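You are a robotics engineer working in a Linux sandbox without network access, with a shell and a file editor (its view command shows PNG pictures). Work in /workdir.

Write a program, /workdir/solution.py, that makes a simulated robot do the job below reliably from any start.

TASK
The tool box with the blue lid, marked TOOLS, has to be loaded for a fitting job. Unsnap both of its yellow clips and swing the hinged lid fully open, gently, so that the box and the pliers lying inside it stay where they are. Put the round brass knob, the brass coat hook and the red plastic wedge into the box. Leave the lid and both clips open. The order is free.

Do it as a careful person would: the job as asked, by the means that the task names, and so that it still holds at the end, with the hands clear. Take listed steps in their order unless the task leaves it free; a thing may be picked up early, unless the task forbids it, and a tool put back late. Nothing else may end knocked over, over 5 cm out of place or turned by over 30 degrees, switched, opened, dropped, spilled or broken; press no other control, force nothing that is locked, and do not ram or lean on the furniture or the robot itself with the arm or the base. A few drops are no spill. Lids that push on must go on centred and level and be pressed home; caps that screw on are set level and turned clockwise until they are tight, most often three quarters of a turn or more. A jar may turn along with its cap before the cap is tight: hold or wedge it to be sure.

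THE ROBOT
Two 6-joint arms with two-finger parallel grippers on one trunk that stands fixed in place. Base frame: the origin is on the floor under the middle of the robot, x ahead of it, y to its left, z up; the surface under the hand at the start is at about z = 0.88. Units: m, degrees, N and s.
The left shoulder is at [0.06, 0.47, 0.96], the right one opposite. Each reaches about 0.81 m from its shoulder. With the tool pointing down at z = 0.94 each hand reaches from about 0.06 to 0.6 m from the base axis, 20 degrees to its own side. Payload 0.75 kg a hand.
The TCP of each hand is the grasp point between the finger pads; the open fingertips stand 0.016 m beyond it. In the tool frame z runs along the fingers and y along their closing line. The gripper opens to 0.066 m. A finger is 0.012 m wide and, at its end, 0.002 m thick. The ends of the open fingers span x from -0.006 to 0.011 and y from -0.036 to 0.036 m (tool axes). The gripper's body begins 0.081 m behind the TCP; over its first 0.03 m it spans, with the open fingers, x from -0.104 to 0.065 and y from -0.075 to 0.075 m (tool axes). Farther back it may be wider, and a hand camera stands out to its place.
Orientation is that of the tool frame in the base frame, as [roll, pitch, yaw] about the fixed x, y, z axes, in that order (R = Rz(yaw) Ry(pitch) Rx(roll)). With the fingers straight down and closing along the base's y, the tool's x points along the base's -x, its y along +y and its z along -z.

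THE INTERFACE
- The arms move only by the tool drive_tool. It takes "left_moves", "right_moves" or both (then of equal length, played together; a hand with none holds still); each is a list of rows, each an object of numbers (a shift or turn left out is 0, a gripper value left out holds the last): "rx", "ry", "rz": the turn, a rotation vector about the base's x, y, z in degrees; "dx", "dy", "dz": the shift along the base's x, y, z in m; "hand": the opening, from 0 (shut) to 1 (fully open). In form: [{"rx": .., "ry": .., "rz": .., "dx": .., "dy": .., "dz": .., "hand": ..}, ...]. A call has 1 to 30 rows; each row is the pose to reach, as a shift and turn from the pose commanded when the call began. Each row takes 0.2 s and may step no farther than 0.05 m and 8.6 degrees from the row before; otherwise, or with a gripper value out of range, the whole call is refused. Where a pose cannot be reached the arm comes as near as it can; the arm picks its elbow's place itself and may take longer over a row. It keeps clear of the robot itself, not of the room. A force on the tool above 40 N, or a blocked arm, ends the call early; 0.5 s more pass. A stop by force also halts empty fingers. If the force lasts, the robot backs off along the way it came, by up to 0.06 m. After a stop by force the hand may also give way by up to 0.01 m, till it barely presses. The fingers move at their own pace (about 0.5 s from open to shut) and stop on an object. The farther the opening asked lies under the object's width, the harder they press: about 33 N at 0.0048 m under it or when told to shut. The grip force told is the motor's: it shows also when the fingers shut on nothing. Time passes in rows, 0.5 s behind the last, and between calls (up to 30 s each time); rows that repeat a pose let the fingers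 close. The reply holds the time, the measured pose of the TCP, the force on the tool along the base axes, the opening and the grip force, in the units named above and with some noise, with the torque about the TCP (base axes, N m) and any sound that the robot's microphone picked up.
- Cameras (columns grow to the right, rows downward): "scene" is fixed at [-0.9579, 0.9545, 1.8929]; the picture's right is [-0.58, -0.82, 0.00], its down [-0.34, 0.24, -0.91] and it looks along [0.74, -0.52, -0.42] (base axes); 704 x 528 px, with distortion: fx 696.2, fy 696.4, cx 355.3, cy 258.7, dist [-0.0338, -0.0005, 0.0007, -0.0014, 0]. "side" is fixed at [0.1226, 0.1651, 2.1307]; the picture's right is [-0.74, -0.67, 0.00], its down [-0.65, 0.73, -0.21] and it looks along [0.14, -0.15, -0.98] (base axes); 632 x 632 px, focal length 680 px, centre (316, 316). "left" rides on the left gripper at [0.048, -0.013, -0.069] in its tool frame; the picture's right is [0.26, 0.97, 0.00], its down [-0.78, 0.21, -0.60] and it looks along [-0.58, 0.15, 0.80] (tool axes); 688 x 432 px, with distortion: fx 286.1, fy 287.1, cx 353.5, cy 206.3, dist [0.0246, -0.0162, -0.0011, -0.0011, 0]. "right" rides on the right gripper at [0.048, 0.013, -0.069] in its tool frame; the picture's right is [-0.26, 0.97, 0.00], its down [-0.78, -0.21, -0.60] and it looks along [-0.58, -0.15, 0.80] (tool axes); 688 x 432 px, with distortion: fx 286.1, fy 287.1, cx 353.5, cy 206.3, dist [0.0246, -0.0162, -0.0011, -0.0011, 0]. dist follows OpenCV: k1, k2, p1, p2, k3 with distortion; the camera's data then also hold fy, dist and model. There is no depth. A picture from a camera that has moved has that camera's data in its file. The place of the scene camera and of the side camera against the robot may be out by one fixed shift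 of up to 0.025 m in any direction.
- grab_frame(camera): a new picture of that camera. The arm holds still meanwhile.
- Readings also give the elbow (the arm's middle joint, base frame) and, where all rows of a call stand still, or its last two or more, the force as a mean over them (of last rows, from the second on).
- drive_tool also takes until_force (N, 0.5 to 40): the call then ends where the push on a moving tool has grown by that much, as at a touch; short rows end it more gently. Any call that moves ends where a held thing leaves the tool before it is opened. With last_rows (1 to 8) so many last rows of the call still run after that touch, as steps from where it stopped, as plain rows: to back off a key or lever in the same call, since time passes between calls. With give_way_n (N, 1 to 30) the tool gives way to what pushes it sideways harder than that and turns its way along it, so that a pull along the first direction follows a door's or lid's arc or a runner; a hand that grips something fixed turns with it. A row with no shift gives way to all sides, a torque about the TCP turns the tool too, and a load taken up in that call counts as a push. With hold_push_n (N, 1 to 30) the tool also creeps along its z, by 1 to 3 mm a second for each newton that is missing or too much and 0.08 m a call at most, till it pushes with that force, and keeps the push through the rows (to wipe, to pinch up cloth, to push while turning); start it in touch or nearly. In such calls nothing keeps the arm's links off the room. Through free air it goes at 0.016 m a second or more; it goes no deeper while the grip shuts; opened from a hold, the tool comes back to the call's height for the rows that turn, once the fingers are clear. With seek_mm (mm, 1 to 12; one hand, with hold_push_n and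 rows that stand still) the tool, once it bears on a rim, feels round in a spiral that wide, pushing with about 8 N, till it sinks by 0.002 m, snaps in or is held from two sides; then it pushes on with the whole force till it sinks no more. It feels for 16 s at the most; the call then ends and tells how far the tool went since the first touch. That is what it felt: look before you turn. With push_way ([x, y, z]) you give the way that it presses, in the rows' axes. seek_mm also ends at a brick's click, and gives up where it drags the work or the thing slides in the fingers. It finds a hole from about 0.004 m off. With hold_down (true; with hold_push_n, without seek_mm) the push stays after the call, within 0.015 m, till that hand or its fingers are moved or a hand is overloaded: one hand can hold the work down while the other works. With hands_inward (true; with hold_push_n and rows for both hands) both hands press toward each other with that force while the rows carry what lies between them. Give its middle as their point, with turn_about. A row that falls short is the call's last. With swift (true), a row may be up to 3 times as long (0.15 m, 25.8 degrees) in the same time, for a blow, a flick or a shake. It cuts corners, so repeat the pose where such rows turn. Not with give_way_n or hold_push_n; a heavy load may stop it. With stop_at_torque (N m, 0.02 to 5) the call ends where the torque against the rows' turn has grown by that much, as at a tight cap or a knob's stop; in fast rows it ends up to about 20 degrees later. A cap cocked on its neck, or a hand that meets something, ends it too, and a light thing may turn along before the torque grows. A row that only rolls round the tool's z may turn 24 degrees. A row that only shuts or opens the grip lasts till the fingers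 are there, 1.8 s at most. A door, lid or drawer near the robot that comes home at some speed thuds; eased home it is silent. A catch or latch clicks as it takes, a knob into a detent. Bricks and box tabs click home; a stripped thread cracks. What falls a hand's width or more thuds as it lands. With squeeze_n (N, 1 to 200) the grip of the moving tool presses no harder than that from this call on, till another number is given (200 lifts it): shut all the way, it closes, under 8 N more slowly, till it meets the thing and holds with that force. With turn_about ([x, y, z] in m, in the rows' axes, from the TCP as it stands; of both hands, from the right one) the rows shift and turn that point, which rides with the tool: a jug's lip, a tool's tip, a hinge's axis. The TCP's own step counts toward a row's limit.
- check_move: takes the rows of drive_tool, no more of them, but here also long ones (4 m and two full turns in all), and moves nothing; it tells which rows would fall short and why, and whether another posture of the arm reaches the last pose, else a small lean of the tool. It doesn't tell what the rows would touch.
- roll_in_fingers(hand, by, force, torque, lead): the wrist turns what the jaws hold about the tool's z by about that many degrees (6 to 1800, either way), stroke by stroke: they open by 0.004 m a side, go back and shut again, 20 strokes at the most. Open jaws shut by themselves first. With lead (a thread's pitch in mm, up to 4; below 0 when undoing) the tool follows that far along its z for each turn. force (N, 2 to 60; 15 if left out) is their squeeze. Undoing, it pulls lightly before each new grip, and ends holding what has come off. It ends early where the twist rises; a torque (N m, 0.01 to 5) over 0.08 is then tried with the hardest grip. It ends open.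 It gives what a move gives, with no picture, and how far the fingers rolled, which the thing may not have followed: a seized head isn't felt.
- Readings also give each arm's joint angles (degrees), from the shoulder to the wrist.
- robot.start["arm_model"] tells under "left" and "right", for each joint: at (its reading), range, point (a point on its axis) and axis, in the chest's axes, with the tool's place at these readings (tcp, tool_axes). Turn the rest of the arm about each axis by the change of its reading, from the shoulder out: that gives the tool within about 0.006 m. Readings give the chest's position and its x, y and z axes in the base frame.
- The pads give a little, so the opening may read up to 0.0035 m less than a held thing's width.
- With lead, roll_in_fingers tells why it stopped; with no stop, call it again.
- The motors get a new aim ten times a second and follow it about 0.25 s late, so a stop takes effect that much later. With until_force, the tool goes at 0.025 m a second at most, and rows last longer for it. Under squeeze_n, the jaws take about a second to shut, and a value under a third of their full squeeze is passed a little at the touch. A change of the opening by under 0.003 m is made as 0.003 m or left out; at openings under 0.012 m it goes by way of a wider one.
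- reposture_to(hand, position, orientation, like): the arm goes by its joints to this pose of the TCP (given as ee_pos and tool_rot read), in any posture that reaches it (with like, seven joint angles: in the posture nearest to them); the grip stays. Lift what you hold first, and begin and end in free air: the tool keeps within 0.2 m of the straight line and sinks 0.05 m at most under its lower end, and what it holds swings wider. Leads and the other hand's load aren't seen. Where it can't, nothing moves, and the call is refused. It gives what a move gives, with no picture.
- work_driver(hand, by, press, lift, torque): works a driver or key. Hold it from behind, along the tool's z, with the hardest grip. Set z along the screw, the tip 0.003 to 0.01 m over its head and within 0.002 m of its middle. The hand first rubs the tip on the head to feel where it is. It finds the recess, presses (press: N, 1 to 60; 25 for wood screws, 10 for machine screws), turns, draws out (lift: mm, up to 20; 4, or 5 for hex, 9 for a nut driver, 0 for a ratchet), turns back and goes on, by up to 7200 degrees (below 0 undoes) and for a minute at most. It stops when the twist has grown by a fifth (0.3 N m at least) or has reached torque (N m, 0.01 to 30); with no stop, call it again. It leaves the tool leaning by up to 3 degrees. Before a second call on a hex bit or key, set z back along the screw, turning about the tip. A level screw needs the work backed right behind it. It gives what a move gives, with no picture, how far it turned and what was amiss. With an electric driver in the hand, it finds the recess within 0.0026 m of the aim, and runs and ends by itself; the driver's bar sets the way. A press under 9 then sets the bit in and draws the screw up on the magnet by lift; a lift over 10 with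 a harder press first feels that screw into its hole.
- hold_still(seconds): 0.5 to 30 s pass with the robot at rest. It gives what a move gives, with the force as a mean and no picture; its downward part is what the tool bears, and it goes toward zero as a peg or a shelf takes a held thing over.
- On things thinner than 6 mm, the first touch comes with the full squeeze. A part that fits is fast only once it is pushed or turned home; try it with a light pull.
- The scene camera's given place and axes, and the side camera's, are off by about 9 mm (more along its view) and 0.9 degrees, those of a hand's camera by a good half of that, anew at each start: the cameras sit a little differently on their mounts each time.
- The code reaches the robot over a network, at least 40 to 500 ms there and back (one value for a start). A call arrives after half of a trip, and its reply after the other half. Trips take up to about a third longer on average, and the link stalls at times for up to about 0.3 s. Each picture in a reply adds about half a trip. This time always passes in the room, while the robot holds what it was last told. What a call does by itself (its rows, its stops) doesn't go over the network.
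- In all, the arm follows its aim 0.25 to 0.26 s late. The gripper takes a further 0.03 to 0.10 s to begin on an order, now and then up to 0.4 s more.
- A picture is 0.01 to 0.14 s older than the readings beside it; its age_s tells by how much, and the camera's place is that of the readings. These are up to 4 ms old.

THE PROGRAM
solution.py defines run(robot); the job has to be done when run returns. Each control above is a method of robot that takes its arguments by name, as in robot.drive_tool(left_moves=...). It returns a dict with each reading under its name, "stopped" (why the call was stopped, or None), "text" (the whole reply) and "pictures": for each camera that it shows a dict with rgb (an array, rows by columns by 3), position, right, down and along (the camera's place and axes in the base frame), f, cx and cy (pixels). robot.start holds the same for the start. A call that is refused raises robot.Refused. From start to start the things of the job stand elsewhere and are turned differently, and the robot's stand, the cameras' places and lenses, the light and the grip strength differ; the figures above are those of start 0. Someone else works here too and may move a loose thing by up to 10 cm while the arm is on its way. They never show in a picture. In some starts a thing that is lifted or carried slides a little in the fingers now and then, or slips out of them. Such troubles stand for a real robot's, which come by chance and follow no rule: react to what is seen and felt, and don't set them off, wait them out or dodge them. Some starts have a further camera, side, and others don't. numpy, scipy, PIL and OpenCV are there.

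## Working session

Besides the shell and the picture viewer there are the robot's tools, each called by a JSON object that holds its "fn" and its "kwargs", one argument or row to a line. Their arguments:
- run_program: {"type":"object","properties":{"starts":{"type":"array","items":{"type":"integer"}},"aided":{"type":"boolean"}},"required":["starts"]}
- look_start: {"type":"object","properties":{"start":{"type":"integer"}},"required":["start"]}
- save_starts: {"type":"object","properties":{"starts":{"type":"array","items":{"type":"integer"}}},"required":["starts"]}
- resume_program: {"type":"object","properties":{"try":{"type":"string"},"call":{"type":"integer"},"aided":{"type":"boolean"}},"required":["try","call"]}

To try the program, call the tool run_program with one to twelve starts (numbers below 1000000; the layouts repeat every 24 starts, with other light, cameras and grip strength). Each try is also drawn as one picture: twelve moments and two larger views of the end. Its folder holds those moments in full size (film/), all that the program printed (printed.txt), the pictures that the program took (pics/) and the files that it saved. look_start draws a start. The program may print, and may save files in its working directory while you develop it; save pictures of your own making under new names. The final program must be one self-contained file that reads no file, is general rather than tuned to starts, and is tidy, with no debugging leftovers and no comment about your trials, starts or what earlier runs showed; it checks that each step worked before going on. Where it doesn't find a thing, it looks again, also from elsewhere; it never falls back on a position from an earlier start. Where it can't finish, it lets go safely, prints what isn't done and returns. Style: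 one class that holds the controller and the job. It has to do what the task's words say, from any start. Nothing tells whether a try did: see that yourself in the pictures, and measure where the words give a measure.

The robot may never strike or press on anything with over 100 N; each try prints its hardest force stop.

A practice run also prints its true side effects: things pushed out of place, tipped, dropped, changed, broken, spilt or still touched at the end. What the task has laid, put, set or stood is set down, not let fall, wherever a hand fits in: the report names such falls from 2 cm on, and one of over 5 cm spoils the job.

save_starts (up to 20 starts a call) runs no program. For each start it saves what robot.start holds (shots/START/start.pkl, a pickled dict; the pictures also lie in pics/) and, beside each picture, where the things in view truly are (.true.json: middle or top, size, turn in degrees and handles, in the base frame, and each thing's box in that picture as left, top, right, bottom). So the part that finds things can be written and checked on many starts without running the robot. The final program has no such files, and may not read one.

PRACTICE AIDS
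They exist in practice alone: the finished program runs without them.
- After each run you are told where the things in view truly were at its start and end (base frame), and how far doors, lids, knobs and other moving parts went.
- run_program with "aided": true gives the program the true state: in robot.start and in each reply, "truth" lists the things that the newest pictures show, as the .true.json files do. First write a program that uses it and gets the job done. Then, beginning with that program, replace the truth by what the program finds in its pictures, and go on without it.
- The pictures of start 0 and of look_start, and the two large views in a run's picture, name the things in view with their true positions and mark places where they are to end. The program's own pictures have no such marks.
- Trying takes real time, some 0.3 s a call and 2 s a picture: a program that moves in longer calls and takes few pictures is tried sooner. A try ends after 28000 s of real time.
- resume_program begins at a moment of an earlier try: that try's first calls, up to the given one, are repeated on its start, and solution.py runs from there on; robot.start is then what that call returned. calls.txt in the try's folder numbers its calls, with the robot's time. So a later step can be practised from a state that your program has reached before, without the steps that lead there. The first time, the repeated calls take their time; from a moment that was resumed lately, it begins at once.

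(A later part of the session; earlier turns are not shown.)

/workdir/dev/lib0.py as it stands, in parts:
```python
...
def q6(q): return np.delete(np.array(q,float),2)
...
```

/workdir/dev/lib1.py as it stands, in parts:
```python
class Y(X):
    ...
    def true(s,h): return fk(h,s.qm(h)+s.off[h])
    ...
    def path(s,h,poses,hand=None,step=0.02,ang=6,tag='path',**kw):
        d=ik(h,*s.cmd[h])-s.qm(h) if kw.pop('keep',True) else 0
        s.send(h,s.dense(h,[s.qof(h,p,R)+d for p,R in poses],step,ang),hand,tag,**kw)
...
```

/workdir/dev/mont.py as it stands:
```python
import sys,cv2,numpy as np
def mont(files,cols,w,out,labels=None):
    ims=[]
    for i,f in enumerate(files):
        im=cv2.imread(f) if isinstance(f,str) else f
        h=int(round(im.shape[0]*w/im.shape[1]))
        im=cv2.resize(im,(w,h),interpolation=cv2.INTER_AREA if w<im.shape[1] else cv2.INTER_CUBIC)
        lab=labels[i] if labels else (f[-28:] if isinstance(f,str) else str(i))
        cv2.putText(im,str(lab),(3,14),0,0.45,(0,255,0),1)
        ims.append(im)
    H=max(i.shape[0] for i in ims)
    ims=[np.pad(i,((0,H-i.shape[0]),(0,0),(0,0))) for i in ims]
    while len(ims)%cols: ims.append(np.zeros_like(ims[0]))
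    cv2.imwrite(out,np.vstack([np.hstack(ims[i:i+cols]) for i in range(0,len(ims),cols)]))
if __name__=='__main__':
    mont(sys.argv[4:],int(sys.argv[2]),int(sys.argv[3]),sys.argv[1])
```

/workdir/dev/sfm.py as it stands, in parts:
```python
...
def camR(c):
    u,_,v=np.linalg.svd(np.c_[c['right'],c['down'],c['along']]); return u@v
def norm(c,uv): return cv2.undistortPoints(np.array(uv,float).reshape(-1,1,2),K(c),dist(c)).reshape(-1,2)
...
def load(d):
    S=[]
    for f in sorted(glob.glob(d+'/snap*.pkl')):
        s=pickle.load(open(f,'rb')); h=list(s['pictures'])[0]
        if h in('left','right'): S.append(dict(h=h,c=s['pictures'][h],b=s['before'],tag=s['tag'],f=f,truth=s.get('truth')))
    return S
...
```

View /workdir/start0/pics/000_scene.png

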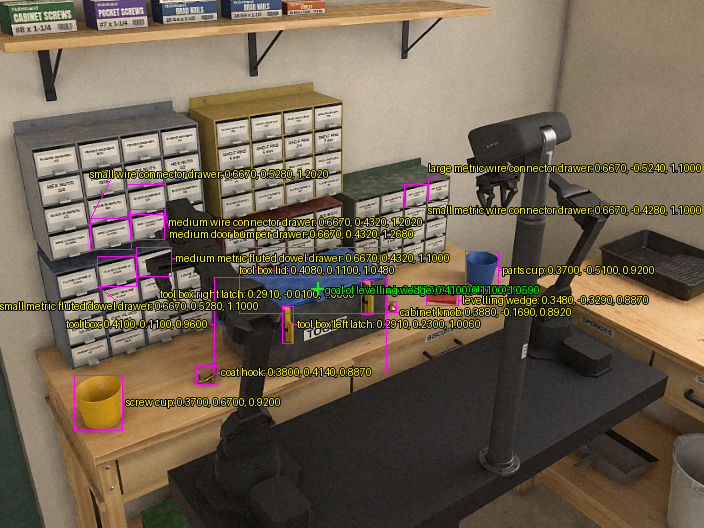

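```bash
cd /workdir; cat dev/snaps.py; ls runs/007_start4 runs/006_start4 runs/005_start4 | head -80; python3 dev/snaps.py runs/007_start4 2 688 2 5 9 11
```

```text
import sys,pickle,glob; sys.path.insert(0,'/workdir/dev')
from mont import mont
import numpy as np
R=sys.argv[1]; fs=[glob.glob(f'{R}/snap{int(n):03d}*')[0] for n in sys.argv[4:]]
mont([(255*(list(pickle.load(open(f,'rb'))['pictures'].values())[0]['rgb'][...,::-1]/255.)**0.75).astype('uint8') for f in fs],int(sys.argv[2]),int(sys.argv[3]),'dev/m1.png',[f[-15:] for f in fs])
runs/005_start4:
calls.txt
film
film.png
pics
printed.txt
snap000_left.pkl
snap001_left.pkl
snap002_left.pkl
snap003_left.pkl
snap004_left.pkl
snap005_left.pkl
snap006_left.pkl
snap007_left.pkl
snap008_left.pkl
snap009_left.pkl
snap010_left.pkl
snap011_left.pkl
snap012_left.pkl
snap013_left.pkl
snap014_left.pkl
snap015_scene.pkl
snap016_right.pkl
snap017_right.pkl
snap018_right.pkl
snap019_right.pkl
snap020_right.pkl
snap021_right.pkl
snap022_right.pkl
snap023_right.pkl
snap024_right.pkl
snap025_right.pkl
snap026_right.pkl
snap027_right.pkl
snap028_right.pkl
snap029_right.pkl
snap030_right.pkl
snap031_scene.pkl
solution.py
trace.pkl

runs/006_start4:
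calls.txt
film
film.png
pics
printed.txt
snap000_left.pkl
snap001_left.pkl
snap002_right.pkl
snap003_left.pkl
snap004_right.pkl
snap005_left.pkl
snap006_right.pkl
snap007_left.pkl
snap008_side.pkl
snap009_scene.pkl
snap010_left.pkl
snap011_left.pkl
snap012_right.pkl
solution.py
trace.pkl

runs/007_start4:
calls.txt
film
film.png
pics
printed.txt
snap000_left.pkl
snap001_left.pkl
snap002_right.pkl
snap003_right.pkl
snap004_right.pkl
snap005_right.pkl
snap006_right.pkl
snap007_right.pkl
snap008_right.pkl
snap009_right.pkl
snap010_right.pkl
```

View /workdir/dev/m1.png

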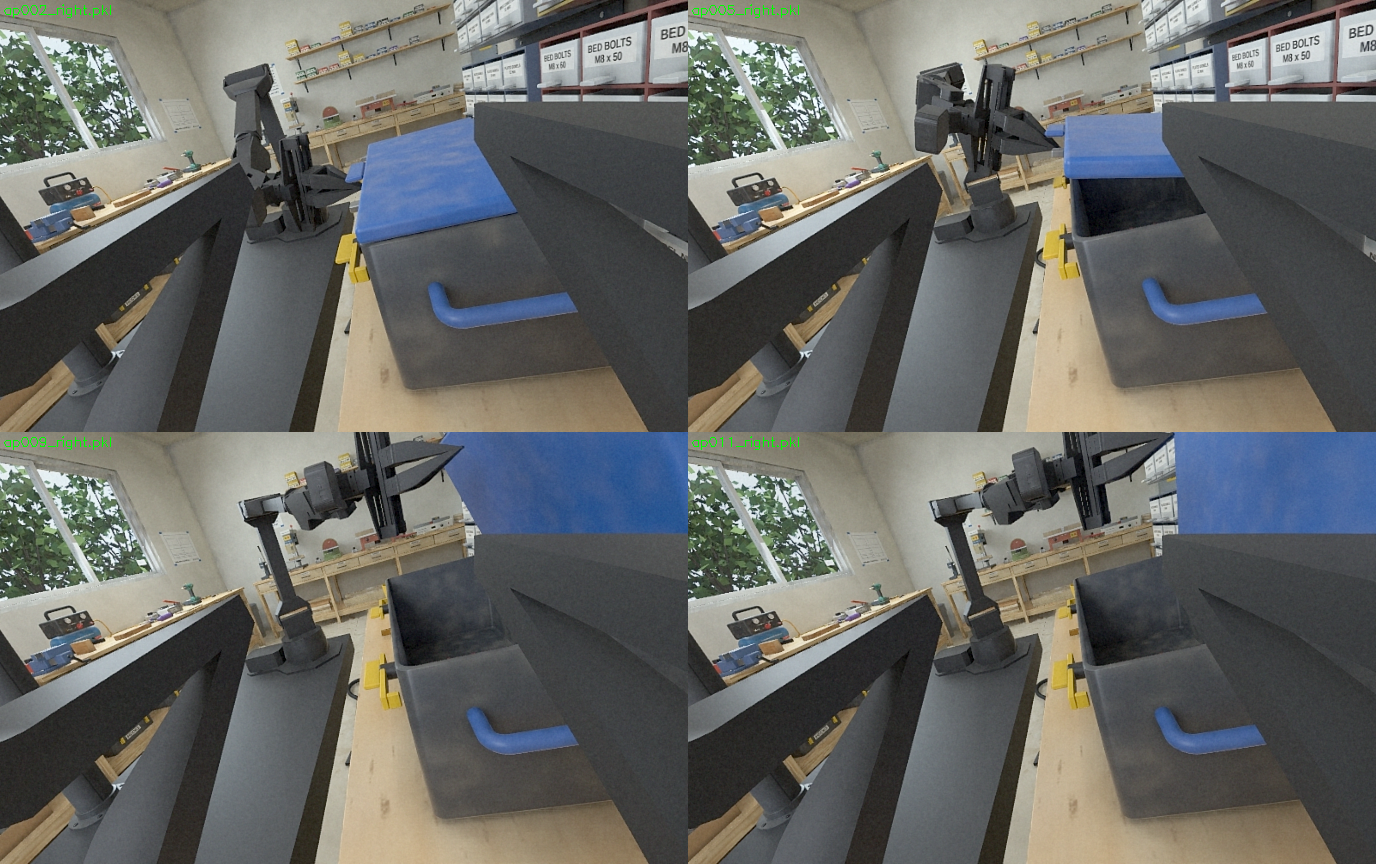

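```bash
cd /workdir; cat dev/errfit.py | head -60; python3 - <<'E'
import sys; sys.path.insert(0,'dev')
from sfm import *
S=load('runs/004_start4')
for i,s in enumerate(S):
    if s['h']=='left': print(i,s['tag'],s['b']['left_ee_pos'],q6(s['b']['left_joint angles']))
print({k:v for k,v in S[0]['c'].items() if k!='rgb'})
E
ls runs/007_start4/pics | head; head -c 600 runs/007_start4/calls.txt
```

```text
from sfm import *
from scipy.optimize import least_squares
def meas(s):
    h=s['h']; return np.array(s['b'][h+'_ee_pos']),Rot.from_euler('xyz',s['b'][h+'_tool_rot'],degrees=True).as_matrix()
def grav(h,q):
    p,R,P,A=fk(h,q,True); ms=[(0.8,(P[0]+P[2])/2,1),(0.7,(P[2]+P[3])/2,2),(0.9,P[3]+0.08*R[:,2]-0.01*R[:,0],5)]
    return np.array([sum(np.cross(c-P[j],[0,0,-9.8*m])@A[j] for m,c,k in ms if k>=j) for j in range(6)])
def model(s,x,prev):
    h=s['h']; q=q6(s['b'][h+'_joint angles']); p,R,P,A=fk(h,q,True)
    Rc=camR(s['c']); t=s['c']['position'].copy()
    t=t+R@x[6:9]/1000; Rc=R@rv(x[9:12])@R.T@Rc
    g=grav(h,q); a=np.radians(q*sgn(h))
    d=x[:6]+x[12:18]*g+x[18:24]*np.tanh((q-prev)*sgn(h)/1.0)+x[24:30]*np.sin(a)+x[30:36]*np.cos(a)+x[36:42]*np.tanh(g/0.05)
    for j in range(5,-1,-1):
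        E=rv(A[j]*d[j]); t=P[j]+E@(t-P[j]); Rc=E@Rc
    return t,Rc
if __name__=='__main__':
 for d in ('004_start1','004_start4'):
    S=load('runs/'+d); o=pickle.load(open('dev/'+d+'.sfm','rb'))
    prev=[];last=None
    for i,s in enumerate(S):
        q=q6(s['b'][s['h']+'_joint angles'])
        prev.append(prev[-1] if s['tag']=='again' else (last if last is not None and i!=28 else q)); last=q
    I=[i for i in range(len(S)) if o['cnt'][i]>=70]
    for name,use in (('offs',[]),('offs+sag',[2]),('offs+sag+lash',[2,3]),('offs+sag+sincos',[2,4,5]),('offs+sag+glash',[2,6])):
        act=np.zeros(42,bool); act[:12]=1
        for u in use: act[6*u:6*u+6]=1
        n=act.sum()
        def f(v,rep=False):
            r=[]
            for i in I:
                x=np.zeros(42); x[act]=v[:n] if S[i]['h']=='left' else v[n:2*n]
                t,R=model(S[i],x,prev[i]); G=rv(v[-7:-4]); tw=(1+v[-1]/100)*G@(o['tw'][i]-[0.4,0,1])+[0.4,0,1]+v[-4:-1]/1000
                r.append(np.r_[(t-tw)*1000,Rot.from_matrix(R@(G@o['Rw'][i]).T).as_rotvec(degrees=True)*5])
            if rep: return np.array(r)
            return np.r_[np.ravel(r),v[:-7]*0.3,v[-7:]*[2,2,2,.5,.05,.5,.2]]
        v=least_squares(f,np.zeros(2*n+7),loss='soft_l1',max_nfev=12).x; r=f(v,True)
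        print(d,name,'rms mm',r[:,:3].std(0).round(1),'deg',(r[:,3:].std(0)/5).round(2),'gauge',v[-7:].round(1))
        if name in('offs','offs+sag'): print(v[:n].round(1),'\n',v[n:2*n].round(1))
0 home [0.3003, 0.4698, 1.158] [  0.2 -19.3  90.8  -0.1 108.9   0.1]
1  [0.2365, 0.0989, 1.1549] [ 83.7   7.9  71.7 -43.   99.7  82.5]
2  [0.3496, 0.2443, 1.1652] [ 46.9  -1.1  72.8 -16.9 100.6  33.8]
3  [0.2699, 0.1658, 1.1529] [ 61.9 -17.9  97.9 -13.2  67.3  23.8]
4  [0.3177, 0.2714, 1.1965] [ 49.2 -27.3  99.8 -20.3  70.2  52. ]
5  [0.2789, 0.307, 1.154] [ 36.8 -17.9  90.7  -0.2 101.   -4. ]
6 again [0.2789, 0.3074, 1.1543] [ 36.7 -17.8  90.6  -0.2 101.2  -4.3]
7  [0.3088, 0.1214, 1.1848] [ 66.9   2.   69.9 -27.4  87.5  70.1]
8  [0.2217, 0.2415, 1.2016] [ 72.3 -24.5  92.  -25.   92.9  28.6]
9  [0.3446, 0.2599, 1.1818] [ 39.5 -25.1 101.4  -6.1  61.1  -5.7]
10  [0.2645, 0.0748, 1.1557] [ 72.2  22.6  42.3 -23.8 114.   92.3]
11  [0.2801, 0.3156, 1.1296] [ 34.2 -14.8  92.5   1.2 103.9  43.5]
12 again [0.2794, 0.317, 1.1288] [ 33.9 -14.9  92.7   1.3 103.9  43.4]
13  [0.1887, 0.0818, 1.1392] [ 90.5  -5.3  92.6 -43.   75.7  74.9]
14  [0.2762, 0.272, 1.1879] [ 50.1 -12.2  79.3 -11.7 106.9  34.7]
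15  [0.2607, 0.3387, 1.1969] [ 50.6 -44.2 110.3 -21.9  74.5   8.3]
16  [0.1812, 0.0963, 1.1327] [ 83.8   5.1  73.  -23.9  99.4  66.8]
17  [0.1444, 0.3302, 1.0947] [138.1 -54.4 141.6 -58.1 108.9 130.6]
18 again [0.1443, 0.3307, 1.0942] [138.7 -54.6 141.9 -58.2 109.2 130.8]
19  [0.1874, 0.1915, 1.0838] [100.6 -10.4 119.1 -62.1  92.5 123.2]
20  [0.1533, 0.2809, 1.0082] [115.2 -12.5 142.4 -56.5  98.2 134.5]
21  [0.1868, 0.1162, 1.0531] [ 94.9  -2.6 109.  -53.2  77.6 102.7]
22  [0.1681, 0.305, 1.0521] [117.5 -30.8 145.6 -61.2 100.7 105.9]
23  [0.1771, 0.1816, 1.0957] [105.4 -23.3 134.5 -78.1  75.9 104.5]
24 again [0.177, 0.1802, 1.0962] [105.3 -23.1 134.3 -78.3  75.7 104.6]
25  [0.1612, 0.1977, 1.0068] [105.   11.7 120.8 -60.9 105.8 153.5]
26  [0.1423, 0.3561, 1.0257] [139.5 -57.5 151.3 -47.1 106.9  84.5]
27 home [0.2994, 0.4675, 1.1596] [  0.6 -19.   90.4   0.  109.6   1.4]
{'position': array([0.2526, 0.4577, 1.2283]), 'right': array([-0.2565,  0.9665,  0.0031]), 'down': array([0.7794, 0.205 , 0.5921]), 'along': array([ 0.5717,  0.1543, -0.8059]), 'f': 286.1, 'cx': 353.5, 'cy': 206.3, 'fy': 287.1, 'dist': array([ 0.0246, -0.0162, -0.0011, -0.0011,  0.    ]), 'model': 'radial', 'age_s': 0.051}
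097_left.json
097_left.png
100_left.json
100_left.png
101_right.json
101_right.png
105_right.json
105_right.png
107_right.json
107_right.png
1 4.2 s drive_tool
2 7.6 s drive_tool
3 8.3 s drive_tool
4 8.4 s grab_frame
5 9.4 s drive_tool
6 10.2 s drive_tool
7 11.0 s drive_tool
8 11.0 s grab_frame
9 12.4 s drive_tool
10 13.2 s drive_tool
11 13.4 s grab_frame
12 14.4 s drive_tool
13 15.4 s drive_tool
14 15.5 s grab_frame
15 16.5 s drive_tool
16 16.6 s grab_frame
17 17.6 s drive_tool
18 17.6 s grab_frame
19 18.6 s drive_tool
20 18.7 s grab_frame
21 19.7 s drive_tool
22 19.8 s grab_frame
23 20.8 s drive_tool
24 20.8 s grab_frame
25 21.9 s drive_tool
26 22.0 s grab_frame
27 23.0 s drive_tool
28 23.1 s grab_frame
29 24.1 s drive_tool
30 24
```

```bash
mkdir -p /workdir/src; cd /workdir; python3 - <<'E'
import pickle,numpy as np
s=pickle.load(open('shots/10/start.pkl','rb'))
print(s.keys()); 
for j in s['arm_model']['left']['joints'] if 'joints' in s['arm_model']['left'] else s['arm_model']['left'].items(): print(j)
print({k:v for k,v in s['arm_model']['left'].items() if k!='joints'})
print(set((tuple(pickle.load(open(f'shots/{i}/start.pkl','rb'))['chest position'])) for i in range(40)))
E
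cat > dev/kin.py <<'E'
import numpy as np
from scipy.spatial.transform import Rotation
def turn(axis,a):
    a=np.asarray(a,float); i,j=(axis+1)%3,(axis+2)%3
    m=np.zeros(a.shape+(3,3)); m[...,axis,axis]=1; m[...,i,i]=m[...,j,j]=np.cos(a); m[...,j,i]=np.sin(a); m[...,i,j]=-np.sin(a)
    return m
W2T=np.array([[0,0,1],[0,1,0],[-1,0,0.]]); UP=np.array([0.06,0,0.3])
def sh(h): return np.array([0.06,0.47 if h=='left' else -0.47,0.96])
def fk(h,q):
    q=np.moveaxis(np.asarray(q,float),-1,0)
    u=turn(2,q[0])@turn(1,q[1]); f=u@turn(1,q[2]-np.pi/2); R=f@turn(0,q[3])@turn(1,q[4])@turn(0,q[5])@W2T
    e=sh(h)+u@UP; w=e+0.3*f[...,0]
    return w+0.1997*R[...,2],R,e,w
def ik(h,p,R):
    w=p-0.1997*R[...,2]-sh(h); a1=np.arctan2(w[...,1],w[...,0]); r=np.hypot(w[...,0],w[...,1]); d=np.hypot(r,w[...,2]); L=np.linalg.norm(UP)
    a2=np.arctan2(r,w[...,2])-np.arccos(np.clip((L*L+d*d-0.09)/(2*L*d),-1,1))-np.arctan2(0.06,0.3)
    e=turn(1,a2)@UP; pit=np.arctan2(e[...,2]-w[...,2],r-e[...,0])
    M=np.swapaxes(turn(2,a1)@turn(1,pit),-1,-2)@R@W2T.T
    return np.stack([a1,a2,pit-a2+np.pi/2,np.arctan2(M[...,1,0],-M[...,2,0]),np.arccos(np.clip(M[...,0,0],-1,1)),np.arctan2(M[...,0,1],M[...,0,2])],-1),d
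E
cat > dev/fisher.py <<'E'
import sys; sys.path.insert(0,'/workdir/dev')
from kin import *
np.set_printoptions(precision=2,suppress=True,linewidth=150)
rng=np.random.default_rng(int(sys.argv[2])); N=int(sys.argv[1])
def unit(v): return v/np.linalg.norm(v,axis=-1,keepdims=True)
MR={'left':np.array([[0.256,0.967,0],[-0.775,0.205,-0.597],[-0.577,0.153,0.802]]).T,'right':np.array([[-0.256,0.967,0],[-0.775,-0.205,-0.597],[-0.577,-0.153,0.802]]).T}
MT={'left':np.array([0.048,-0.013,-0.069]),'right':np.array([0.048,0.013,-0.069])}
MIR=np.array([-1,1,1,-1,1,-1])
r0=np.random.default_rng(0); n=160
X=np.c_[np.full(n,0.6),r0.uniform(-0.6,0.6,n),r0.uniform(0.9,1.25,n)]
SIG=np.r_[np.radians([.6,.6,.6,2.5,2.5,2.5]),[.006]*3,np.radians([.6]*3)]
def cam(h,q,x):
    p,R,_,_=fk(h,q+x[:6]); return p+R@(MT[h]+x[6:9]),R@Rotation.from_rotvec(x[9:]).as_matrix()@MR[h]
PTS=np.array([[0,0,.016],[0,.075,-.09],[0,-.075,-.09],[.065,0,-.07],[-.106,0,-.1],[0,0,-.2]])
def safe(q):
    p,R,e,w=fk('left',q); P=p[...,None,:]+np.einsum('...ij,kj->...ki',R,PTS); d=np.degrees(q)
    return (P[...,0].max(-1)<0.46)&(P[...,2].min(-1)>1.115)&(P[...,1].min(-1)>0.09)&(P[...,1].max(-1)<0.78)&(d[...,4]>25)&(d[...,4]<115)&(abs(d[...,5])<105)&(abs(d[...,3])<120)&(d[...,1]>-60)&(d[...,2]>25)&(d[...,2]<150)&(abs(d[...,0])<100)
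def cand():
    while 1:
        t=rng.uniform([0.1,0.12,1.15],[0.38,0.7,1.42]); tg=rng.uniform([0.55,-0.1,0.88],[0.6,0.5,1.2]); z=unit(tg-t)
        x=unit(np.cross(z,[0,0,1])); C=np.c_[x,np.cross(z,x),z]@turn(2,rng.uniform(-1.3,1.3))
        if rng.random()<0.35: C=C@turn(2,np.pi)
        R=C@np.linalg.inv(MR['left']); u,_,v=np.linalg.svd(R); R=u@v; q,d=ik('left',t-R@MT['left'],R)
        if d<0.58 and safe(q): return q
def view(q):
    out=[]
    for k,h in enumerate(('left','right')):
        qq=q*(MIR if k else 1); t,C=cam(h,qq,np.zeros(12)); Q=(X-t)@C; uv=Q[:,:2]/Q[:,2:]*286+[344,210]
        vis=(Q[:,2]>0)&(uv[:,0]>5)&(uv[:,0]<683)&(uv[:,1]>5)&(uv[:,1]<427)&~(uv[:,1]-160>abs(uv[:,0]-344)*0.9)
        d=np.linalg.norm(X-t,axis=1); u=unit(X-t); vis&=(d<0.62)&(u[:,0]>0.45)
        J=np.zeros((6,24))
        for i in range(12):
            x=np.zeros(12); x[i]=1e-5; t2,C2=cam(h,qq,x); J[:3,12*k+i]=(t2-t)/1e-5; J[3:,12*k+i]=Rotation.from_matrix(C2@np.linalg.inv(C)).as_rotvec()/1e-5
        out.append((t,u,d,vis,J))
    return out
def info(a,b):
    t1,u,d1,v1,J1=a; t2,v,d2,v2,J2=b; B=t2-t1; c=(u*v).sum(1)
    g=v1&v2&(c>np.cos(0.6))&(abs(np.log(d1/d2))<0.6)
    if np.linalg.norm(B)<0.03 or g.sum()<4: return 0
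    u,v=u[g],v[g]; nn=np.cross(u,v); s=np.sqrt((np.cross(u,B)**2).sum(1)+(np.cross(v,B)**2).sum(1))[:,None]
    J=(nn@(J2[:3]-J1[:3])+np.cross(u,np.cross(v,B))@J1[3:]+np.cross(v,np.cross(B,u))@J2[3:])/s*286/0.8
    return J.T@J
def frame(z,x): z=unit(np.array(z,float)); x=unit(x-z*(z@x)); return np.c_[x,np.cross(z,x),z]
WK=[([0.27,0.1,1.0],frame([1,0,0],[0,0,1])),([0.3,0.35,0.9],frame([0,0,-1],[-1,0,0])),([0.4,0.3,0.9],frame([0,0,-1],[0,1,0])),([0.41,0.05,0.9],frame([0,-.3,-1],[0,1,0])),([0.3,0.0,1.04],frame([1,-.5,0],[0,1,0]))]
JW=[]
for p,R in WK:
    q,_=ik('left',np.array(p),R); J=np.zeros((3,24))
    for i in range(6): J[:,i]=(fk('left',q+np.eye(6)[i]*1e-5)[0]-fk('left',q)[0])/1e-5
    JW.append(J)
JW=np.vstack(JW)
def cost(V,rep=False):
    H=np.diag(1/np.r_[SIG,SIG]**2)
    for i in range(len(V)):
        for j in range(i): H=H+info(V[i],V[j])
    C=np.linalg.inv(H); c=np.sqrt(np.trace(JW@C@JW.T)/5)*1000
    Jc=np.vstack([np.r_[v[4][:3],0.3*v[4][3:]] for v in V]); c2=np.sqrt(np.trace(Jc@C@Jc.T)/len(V))*1000
    if rep: s=np.sqrt(np.diag(C))[:12]; print(c,c2,np.degrees(s[:6]),s[6:9]*1000,np.degrees(s[9:]))
    return np.hypot(c,c2)
home=np.radians([0,-19.2,90.8,0,108.9,0]); Q=[home]+[cand() for _ in range(N-1)]; V=[view(q) for q in Q]; best=cost(sum(V,[]))
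for it in range(900):
    i=rng.integers(1,N); q=cand(); W=V[:]; W[i]=view(q); c=cost(sum(W,[]))
    if c<best: best=c; V=W; Q[i]=q
cost(sum(V,[]),True)
for q,v in zip(Q,V): print(np.degrees(q).round(0),fk('left',q)[0],fk('left',q)[1][:,2],v[0][3].sum())
E
OMP_NUM_THREADS=1 timeout 250 python3 dev/fisher.py 6 0 > /tmp/f6 & OMP_NUM_THREADS=1 timeout 280 python3 dev/fisher.py 9 1 > /tmp/f9; wait; cat /tmp/f6 /tmp/f9
```

```text
dict_keys(['stopped', 'text', 'time_s', 'left_ee_pos', 'left_tool_rot', 'left_force', 'left_torque', 'left_width', 'left_grasp_force', 'left_joint angles', 'left_elbow', 'right_ee_pos', 'right_tool_rot', 'right_force', 'right_torque', 'right_width', 'right_grasp_force', 'right_joint angles', 'right_elbow', 'chest position', 'chest axes', 'pictures', 'arm_model'])
('at', [-0.12, -19.27, 0.0, 90.86, 0.04, 108.89, -0.23])
('range', [[-175.0, 175.0], [-104.0, 70.0], [0.0, 0.0], [2.0, 178.0], [-175.0, 175.0], [-105.0, 126.0], [-175.0, 175.0]])
('point', [[0.06, 0.47, -0.048], [0.06, 0.47, 0.0], [0.06, 0.47, 0.0], [0.0172, 0.4699, 0.3028], [0.207, 0.4703, 0.366], [0.3019, 0.4705, 0.3976], [0.301, 0.4704, 0.2929]])
('axis', [[0.0, 0.0, -1.0], [-0.0021, 1.0, 0.0], [0.0, 0.0, 0.0], [-0.0021, 1.0, 0.0], [-0.9488, -0.002, -0.3159], [-0.0018, 1.0, -0.0007], [0.0084, 0.0008, 1.0]])
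('slides', [False, False, False, False, False, False, False])
('tcp', [0.3003, 0.4704, 0.1979])
('tool_axes', [[-1.0, 0.0014, 0.0076], [0.0014, 1.0, -0.0008], [-0.0076, -0.0008, -1.0]])
{'at': [-0.12, -19.27, 0.0, 90.86, 0.04, 108.89, -0.23], 'range': [[-175.0, 175.0], [-104.0, 70.0], [0.0, 0.0], [2.0, 178.0], [-175.0, 175.0], [-105.0, 126.0], [-175.0, 175.0]], 'point': [[0.06, 0.47, -0.048], [0.06, 0.47, 0.0], [0.06, 0.47, 0.0], [0.0172, 0.4699, 0.3028], [0.207, 0.4703, 0.366], [0.3019, 0.4705, 0.3976], [0.301, 0.4704, 0.2929]], 'axis': [[0.0, 0.0, -1.0], [-0.0021, 1.0, 0.0], [0.0, 0.0, 0.0], [-0.0021, 1.0, 0.0], [-0.9488, -0.002, -0.3159], [-0.0018, 1.0, -0.0007], [0.0084, 0.0008, 1.0]], 'slides': [False, False, False, False, False, False, False], 'tcp': [0.3003, 0.4704, 0.1979], 'tool_axes': [[-1.0, 0.0014, 0.0076], [0.0014, 1.0, -0.0008], [-0.0076, -0.0008, -1.0]]}
{(0.0001, 0.0001, 0.96), (0.0, -0.0001, 0.96), (0.0001, -0.0001, 0.9598), (0.0001, 0.0, 0.9601), (-0.0, 0.0, 0.9599), (0.0002, 0.0002, 0.9601), (-0.0002, 0.0, 0.9598), (0.0002, 0.0, 0.96), (-0.0, 0.0001, 0.9601), (0.0002, -0.0001, 0.96), (-0.0, -0.0002, 0.9601), (0.0, -0.0001, 0.9599), (0.0, 0.0002, 0.96), (0.0001, -0.0001, 0.9602), (0.0001, -0.0, 0.96), (-0.0002, 0.0001, 0.96), (0.0002, -0.0001, 0.9599), (0.0001, 0.0, 0.9599), (-0.0003, 0.0001, 0.96), (0.0001, -0.0001, 0.96), (-0.0001, 0.0001, 0.96), (0.0002, 0.0001, 0.96), (0.0, -0.0, 0.9601), (0.0, 0.0001, 0.9599), (0.0001, -0.0002, 0.9601), (0.0, 0.0002, 0.9598), (-0.0001, -0.0, 0.96), (-0.0, -0.0001, 0.9601), (-0.0, -0.0, 0.96)}
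1.1900964698286398 1.4957097430010995 [0.14 0.08 0.08 0.02 0.05 0.58] [0.4  0.71 0.5 ] [0.06 0.06 0.58]
[  0. -19.  91.   0. 109.   0.] [0.3  0.47 1.16] [-0.01  0.   -1.  ] 14
[-38.  -7.  84. -31.  48. -34.] [0.39 0.12 1.23] [ 0.39 -0.79 -0.48] 63
[ 42. -29. 111. -82.  81. -72.] [0.37 0.49 1.27] [ 0.79 -0.61 -0.12] 56
[ 20. -16.  92. -43.  77.  41.] [0.43 0.46 1.21] [ 0.59 -0.49 -0.64] 62
[  2. -33. 126. -71.  56.  46.] [0.36 0.33 1.17] [ 0.57 -0.76 -0.31] 63
[-35. -32. 101.   6.  71.  -7.] [0.32 0.31 1.2 ] [ 0.58 -0.28 -0.77] 87
0.5064883551396617 0.7261199788548132 [0.06 0.04 0.04 0.01 0.02 0.58] [0.26 0.57 0.26] [0.03 0.03 0.58]
[  0. -19.  91.   0. 109.   0.] [0.3  0.47 1.16] [-0.01  0.   -1.  ] 14
[-62.  -4.  65.  14.  88. -99.] [0.29 0.14 1.25] [ 0.45 -0.32 -0.83] 40
[-60. -38. 107.  53. 101. -16.] [0.27 0.42 1.21] [ 0.69  0.37 -0.62] 66
[-41. -14. 102.  30.  41. -54.] [0.43 0.23 1.16] [ 0.79 -0.26 -0.55] 57
[-87. -20. 105.  52.  70. -87.] [0.23 0.15 1.18] [ 0.76 -0.35 -0.55] 90
[ 56. -56. 127. -92. 101. -71.] [0.24 0.39 1.27] [ 0.71 -0.7  -0.03] 48
[-72.   3.  93.  87. 107.  82.] [0.34 0.23 1.22] [ 0.82  0.57 -0.02] 59
[-95. -20.  99.  51.  86. -93.] [0.19 0.17 1.2 ] [ 0.75 -0.26 -0.61] 65
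[-78. -43. 126.  72.  70.  76.] [0.28 0.3  1.21] [ 0.95 -0.17 -0.24] 61
```

```bash
cd /workdir; cat > dev/fm.py <<'E'
from sfm import *
from mont import mont
ims=[]
for f in ('runs/007_start4/snap000_left.pkl','runs/005_start4/snap003_left.pkl','runs/004_start1/snap002_left.pkl','runs/004_start1/snap030_right.pkl'):
    s=pickle.load(open(f,'rb')); h=list(s['pictures'])[0]; c=s['pictures'][h]; b=s['before']
    p=np.array(b[h+'_ee_pos']); R=Rot.from_euler('xyz',b[h+'_tool_rot'],degrees=True).as_matrix(); w=b[h+'_width']/2
    im=np.ascontiguousarray((255*(c['rgb'][...,::-1]/255.)**0.6).astype('uint8'))
    for sg in (1,-1):
        P=[(x,sg*(w+y),0.016) for x in (-.006,.006) for y in (0,.002)]+[(x,sg*(w+y),-0.035) for x in (-.017,.017) for y in (0,.026)]
        Q=(np.array(P)@R.T+p-c['position'])@camR(c); uv=Q[:,:2]/Q[:,2:]*c['f']+[c['cx'],c['cy']]
        cv2.polylines(im,[cv2.convexHull(uv.astype('int32'))],True,(0,255,0),1)
    ims.append(im)
mont(ims,2,688,'dev/m1.png',['']*4)
E
cd /workdir; PYTHONPATH=dev python3 dev/fm.py
```

```text
Traceback (most recent call last):
  File "/workdir/dev/fm.py", line 1, in <module>
    from sfm import *
  File "/workdir/dev/sfm.py", line 1, in <module>
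    import sys,pickle,glob,cv2,numpy as np
ModuleNotFoundError: No module named 'cv2'
```

View /workdir/dev/m1.png

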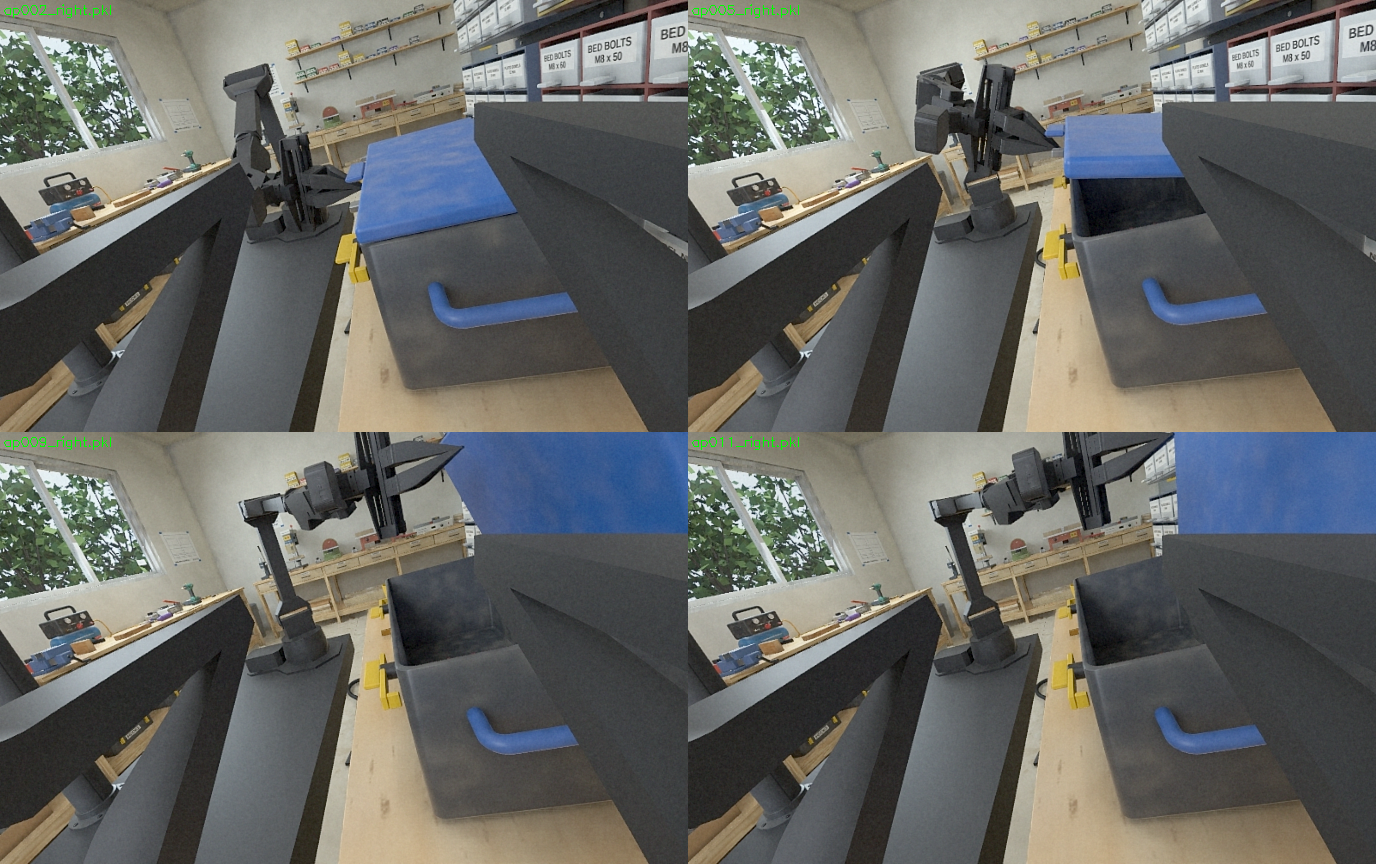

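```bash
cd /workdir; python3 dev/fm.py
```

```text
(no output)
```

View /workdir/dev/m1.png

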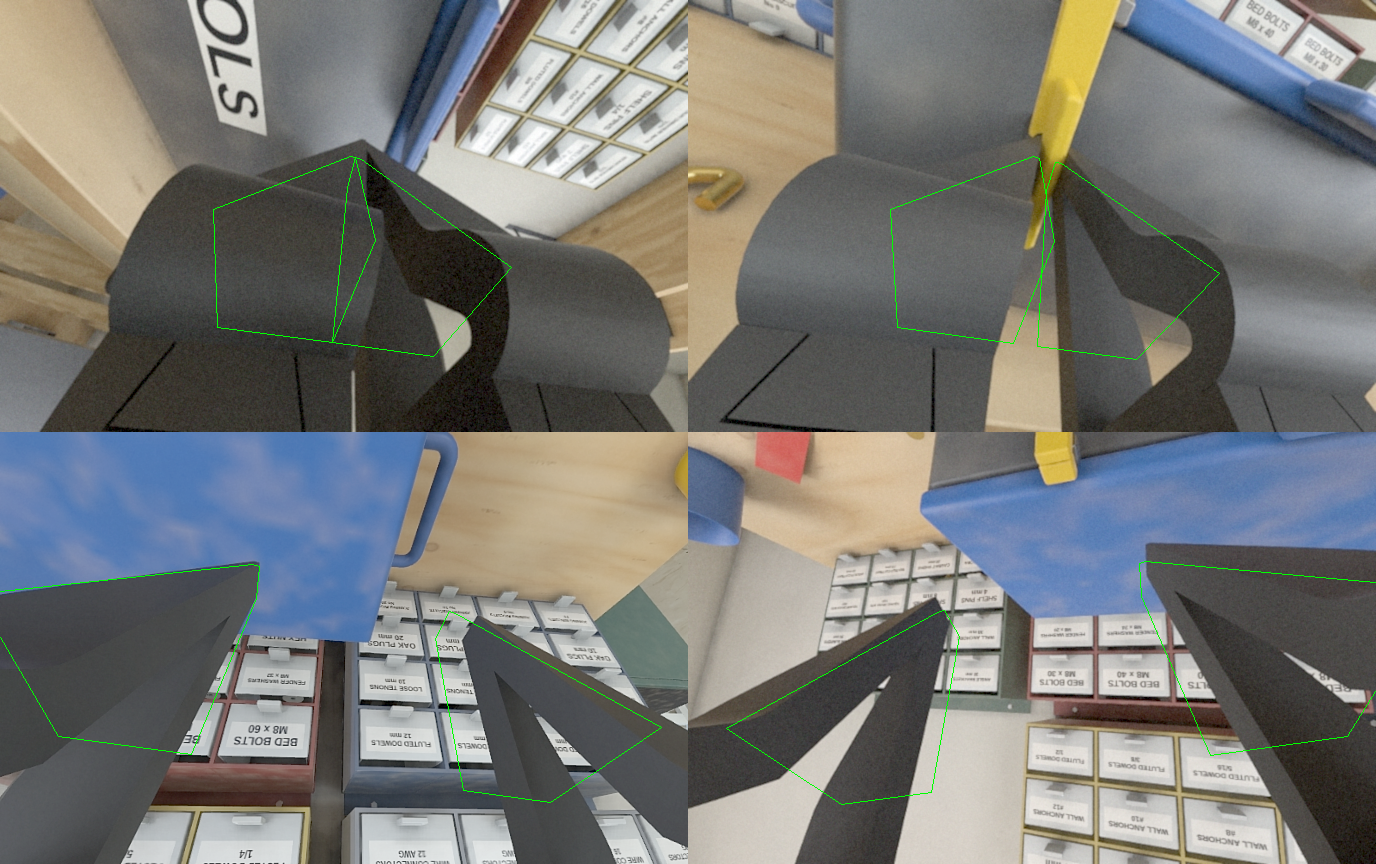

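```bash
cd /workdir; python3 - <<'E'
s=open('dev/fisher.py').read()
s=s.replace("&~(uv[:,1]-160>abs(uv[:,0]-344)*0.9)","&free(uv,k)")
s=s.replace("def view(q):","""def free(uv,k):
    u=uv[:,0] if k==0 else 700-uv[:,0]; v=uv[:,1]
    return ~((v>120+(258-u)*0.12)&(u<268-(v-130)*0.42))&~((u>455+(v-185)*0.1)&(v>170+(u-478)*0.5))
G=np.array([[x,y,0.89] for x in np.linspace(0.25,0.57,6) for y in np.linspace(0.1,0.75,9)]); G2=np.array([[x,y,1.05] for x in (0.26,0.38,0.5) for y in (-0.05,0.1,0.25)])
def cover(q):
    t,C=cam('left',q,np.zeros(12)); A=np.r_[G,G2]; Q=(A-t)@C; uv=Q[:,:2]/Q[:,2:]*286+[344,210]; d=np.linalg.norm(A-t,axis=1)
    vis=(Q[:,2]>0)&(uv[:,0]>20)&(uv[:,0]<668)&(uv[:,1]>15)&(uv[:,1]<417)&free(uv,0)&(d<0.6)&((t[2]-A[:,2])/d>0.55)
    vis[:len(G)]&=(t[1]>np.minimum(G[:,1],0.45)-0.1)
    return vis
def view(q):""")
s=s.replace("best=cost(sum(V,[]))","CV=[cover(q) for q in Q]; cc=lambda CV:4*np.mean(np.maximum(2-sum(c*1 for c in CV),0)**2); best=cost(sum(V,[]))+cc(CV)")
s=s.replace("q=cand(); W=V[:]; W[i]=view(q); c=cost(sum(W,[]))","q=cand() if it<700 or it%3==0 else Q[i]+np.radians(rng.integers(-2,3,6)*5)\n    if not safe(q): continue\n    W=V[:]; W[i]=view(q); CW=CV[:]; CW[i]=cover(q); c=cost(sum(W,[]))+cc(CW)")
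s=s.replace("best=c; V=W;","best=c; V=W; CV=CW;").replace("range(900)","range(3000)")
s=s.replace("tg=rng.uniform([0.55,-0.1,0.88],[0.6,0.5,1.2])","tg=rng.uniform([0.55,-0.1,0.88],[0.6,0.5,1.2]) if rng.random()<.6 else rng.uniform([0.3,0.1,0.88],[0.6,0.6,0.88])")
s=s.replace("q,d=ik('left',t-R@MT['left'],R)","q,d=ik('left',t-R@MT['left'],R); q=np.radians(np.round(np.degrees(q)/5)*5)")
s+='''
print(sum(c*1 for c in CV)[:54].reshape(6,9),sum(c*1 for c in CV)[54:])
import itertools
D=np.array([[ (abs(a-b)*[1.5,1.5,1.5,1,1,1]).max()+(0 if safe(np.linspace(a,b,20)).all() else 100) for a in Q] for b in Q])
o=min(itertools.permutations(range(1,N)),key=lambda p:D[(0,)+p,p+(0,)].sum()); print(D[(0,)+o,o+(0,)]); print([np.degrees(Q[i]).round().astype(int).tolist() for i in o])
'''
open('dev/fisher.py','w').write(s)
E
OMP_NUM_THREADS=1 timeout 550 python3 dev/fisher.py 10 0 > /tmp/f6 & OMP_NUM_THREADS=1 timeout 550 python3 dev/fisher.py 10 1 > /tmp/f9; wait; cat /tmp/f6 /tmp/f9
```

```text
0.38875064254429437 0.6627867052867147 [0.04 0.04 0.04 0.01 0.02 0.58] [0.29 0.56 0.24] [0.04 0.04 0.58]
[  0. -19.  91.   0. 109.   0.] [0.3  0.47 1.16] [-0.01  0.   -1.  ] 23
[-55. -30. 100.  30.  90.  10.] [0.28 0.33 1.19] [ 0.58  0.04 -0.81] 83
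[-85. -10. 100.  85.  90.  90.] [0.28 0.18 1.25] [ 0.99  0.09 -0.09] 78
[-65.   0.  85.  55.  80. -95.] [0.38 0.17 1.18] [ 0.83  0.14 -0.55] 57
[-25. -20. 105. -70.  35. -75.] [0.39 0.2  1.26] [ 0.53 -0.84 -0.12] 57
[ 10. -15.  65. -60. 110. -60.] [0.3  0.35 1.34] [ 0.18 -0.79 -0.58] 68
[-60.   0.  50.  15.  95. -60.] [0.3  0.15 1.29] [ 0.5  -0.35 -0.79] 64
[ 40. -25.  85. -60. 110. -95.] [0.3  0.46 1.29] [ 0.48 -0.66 -0.58] 28
[-55. -20. 105.   5.  30. -65.] [0.32 0.12 1.2 ] [ 0.56 -0.72 -0.42] 66
[ 90. -60. 130. -75.  90. -90.] [0.25 0.54 1.22] [ 0.97  0.09 -0.24] 44
[[2 2 2 2 2 2 3 2 2]
 [2 4 2 2 3 3 3 3 2]
 [2 5 4 2 3 3 3 3 2]
 [3 7 4 3 4 3 3 3 2]
 [4 5 4 3 4 4 3 2 1]
 [5 5 3 2 3 2 2 2 2]] [1 2 3 2 4 6 2 4 5]
[2.36 1.31 0.79 1.31 1.31 0.87 0.92 1.31 1.4  2.23]
[[90, -60, 130, -75, 90, -90], [40, -25, 85, -60, 110, -95], [10, -15, 65, -60, 110, -60], [-25, -20, 105, -70, 35, -75], [-55, -20, 105, 5, 30, -65], [-65, 0, 85, 55, 80, -95], [-60, 0, 50, 15, 95, -60], [-55, -30, 100, 30, 90, 10], [-85, -10, 100, 85, 90, 90]]
0.37979383199238104 0.7282746329875883 [0.04 0.04 0.04 0.01 0.02 0.58] [0.36 0.6  0.21] [0.04 0.04 0.58]
[  0. -19.  91.   0. 109.   0.] [0.3  0.47 1.16] [-0.01  0.   -1.  ] 23
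[  5. -40. 110. -50.  75. -50.] [0.3  0.34 1.23] [ 0.52 -0.7  -0.49] 72
[ 60. -10. 105. -70. 110. -20.] [0.33 0.58 1.18] [ 0.58 -0.76 -0.29] 48
[-50. -35. 105.  65. 100.  80.] [0.3  0.47 1.25] [ 0.67  0.59 -0.45] 49
[-50.  10.  35. -20. 105. -70.] [0.28 0.11 1.29] [ 0.04 -0.56 -0.82] 47
[-70. -20.  90. -10.  65. -70.] [0.16 0.11 1.23] [ 0.09 -0.71 -0.69] 44
[ 70. -60.  95. -55. 110.  30.] [0.2  0.41 1.29] [ 0.81 -0.03 -0.59] 61
[-75. -50. 115.  40.  75. -40.] [0.23 0.32 1.21] [ 0.74 -0.37 -0.56] 76
[-65. -10.  75.  20.  65. -70.] [0.3  0.11 1.27] [ 0.59 -0.54 -0.59] 72
[ 45.  -5.  65. -60. 110. -95.] [0.37 0.55 1.3 ] [ 0.53 -0.62 -0.58] 32
[[2 3 2 3 2 2 2 3 2]
 [2 2 2 4 4 2 2 3 2]
 [2 3 5 4 4 3 2 3 3]
 [4 4 4 4 4 5 3 3 2]
 [4 5 4 4 5 5 5 3 2]
 [3 3 3 4 5 5 5 4 2]] [2 3 3 2 4 2 2 2 4]
[1.83 1.31 1.31 1.18 1.96 1.05 0.52 0.87 2.09 1.4 ]
[[70, -60, 95, -55, 110, 30], [60, -10, 105, -70, 110, -20], [45, -5, 65, -60, 110, -95], [5, -40, 110, -50, 75, -50], [-50, 10, 35, -20, 105, -70], [-65, -10, 75, 20, 65, -70], [-70, -20, 90, -10, 65, -70], [-75, -50, 115, 40, 75, -40], [-50, -35, 105, 65, 100, 80]]
```

```bash
cd /workdir; python3 - <<'E'
import json
d=json.load(open('shots/10/pics/000_side.true.json'))
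print([k for k in d])
for t in d['things']:
    if 'drawer' not in t['name']: print(t)
print([ (t['name'],t['centre'],t.get('handle')) for t in d['things'] if 'drawer' in t['name']][:3])
for k in d:
    if k!='things': print(k,d[k])
E
df -h /workdir | tail -1; du -sh runs
```

```text
['time_s', 'things']
{'name': 'tool box left latch', 'centre': [0.386, -0.08, 1.006], 'handles': [[0.375, -0.08, 1.0]], 'moves': 'turns', 'axis': [-1.0, 0.0, 0.0], 'pivot': [0.405, -0.08, 1.0], 'now': 0.0, 'shut_open': [0.0, 90.0], 'box': [297, 428, 320, 445]}
{'name': 'tool box right latch', 'centre': [0.386, -0.32, 1.006], 'handles': [[0.375, -0.32, 1.0]], 'moves': 'turns', 'axis': [1.0, 0.0, 0.0], 'pivot': [0.405, -0.32, 1.0], 'now': 0.0, 'shut_open': [0.0, 90.0], 'box': [342, 291, 365, 315]}
{'name': 'tool box lid', 'centre': [0.503, -0.2, 1.048], 'handles': [[0.39, -0.2, 1.052]], 'moves': 'turns', 'axis': [0.0, 1.0, 0.0], 'pivot': [0.609, -0.2, 1.04], 'now': -0.0, 'shut_open': [0.0, 100.0], 'box': [163, 217, 358, 479]}
{'name': 'cabinet knob', 'centre': [0.441, -0.534, 0.892], 'size': [0.03, 0.03, 0.024], 'yaw': -91.0, 'tilt': 0, 'foot_top_z': [0.88, 0.904], 'box': [350, 204, 365, 220]}
{'name': 'tool box', 'centre': [0.505, -0.2, 0.96], 'size': [0.49, 0.2, 0.16], 'yaw': -90.0, 'tilt': 0, 'foot_top_z': [0.88, 1.04], 'handles': [[0.505, 0.035, 0.992], [0.505, -0.435, 0.992]], 'box': [173, 218, 356, 494]}
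{'name': 'coat hook', 'centre': [0.351, 0.111, 0.887], 'size': [0.064, 0.053, 0.018], 'yaw': 25.0, 'tilt': 0, 'foot_top_z': [0.878, 0.896], 'box': [273, 541, 310, 571]}
{'name': 'levelling wedge', 'centre': [0.592, -0.609, 0.887], 'size': [0.09, 0.042, 0.015], 'yaw': 78.0, 'tilt': 0, 'foot_top_z': [0.88, 0.895], 'box': [277, 132, 318, 180]}
{'name': 'screw cup', 'centre': [0.465, 0.36, 0.92], 'size': [0.1, 0.098, 0.08], 'yaw': -90.0, 'tilt': 0, 'foot_top_z': [0.88, 0.96]}
{'name': 'parts cup', 'centre': [0.42, -0.76, 0.92], 'size': [0.1, 0.098, 0.08], 'yaw': -90.0, 'tilt': 0, 'foot_top_z': [0.88, 0.96], 'box': [380, 74, 432, 135]}
{'name': 'large shelf pin', 'centre': [0.665, -0.346, 1.324], 'size': [0.031, 0.011, 0.007], 'yaw': 97.0, 'tilt': 0, 'foot_top_z': [1.321, 1.328], 'box': [168, 154, 177, 173]}
[('small angle bracket drawer', [0.717, -0.486, 1.1], None), ('tiny wire connector drawer', [0.717, 0.374, 1.202], None), ('tiny metric fluted dowel drawer', [0.717, 0.374, 1.1], None)]
time_s 0.0
/dev/vda        252G  1.9G   80G   3% /
274M	runs
```

{"fn": "look_start", "kwargs": {
  "start": 10
}}

```text
time_s: 0.0
left_ee_pos: [0.3003, 0.4704, 1.158]
left_tool_rot: [180.0, -0.4, 179.9]
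left_force: [-0.2, -0.9, -0.6]
left_torque: [-0.01, 0.02, 0.02]
left_width: 0.066
left_grasp_force: 0.0
left_joint angles: [-0.1, -19.3, 0.0, 90.9, 0.0, 108.9, -0.2]
left_elbow: [0.017, 0.4701, 1.2628]
right_ee_pos: [0.3005, -0.4704, 1.1583]
right_tool_rot: [-179.9, -0.3, 180.0]
right_force: [-0.6, 0.2, -0.8]
right_torque: [0.0, -0.04, 0.02]
right_width: 0.066
right_grasp_force: 0.0
right_joint angles: [-0.1, -19.3, 0.0, 90.8, -0.1, 108.9, -0.2]
right_elbow: [0.017, -0.47, 1.2629]
chest position: [0.0, 0.0002, 0.96]
chest axes: [[1.0, 0.0, 0.0], [0.0, 1.0, 0.0], [0.0, 0.0, 1.0]]
pictures: runs/008_start10/pics/000_scene.png, runs/008_start10/pics/000_right.png, runs/008_start10/pics/000_left.png, runs/008_start10/pics/000_side.png
```

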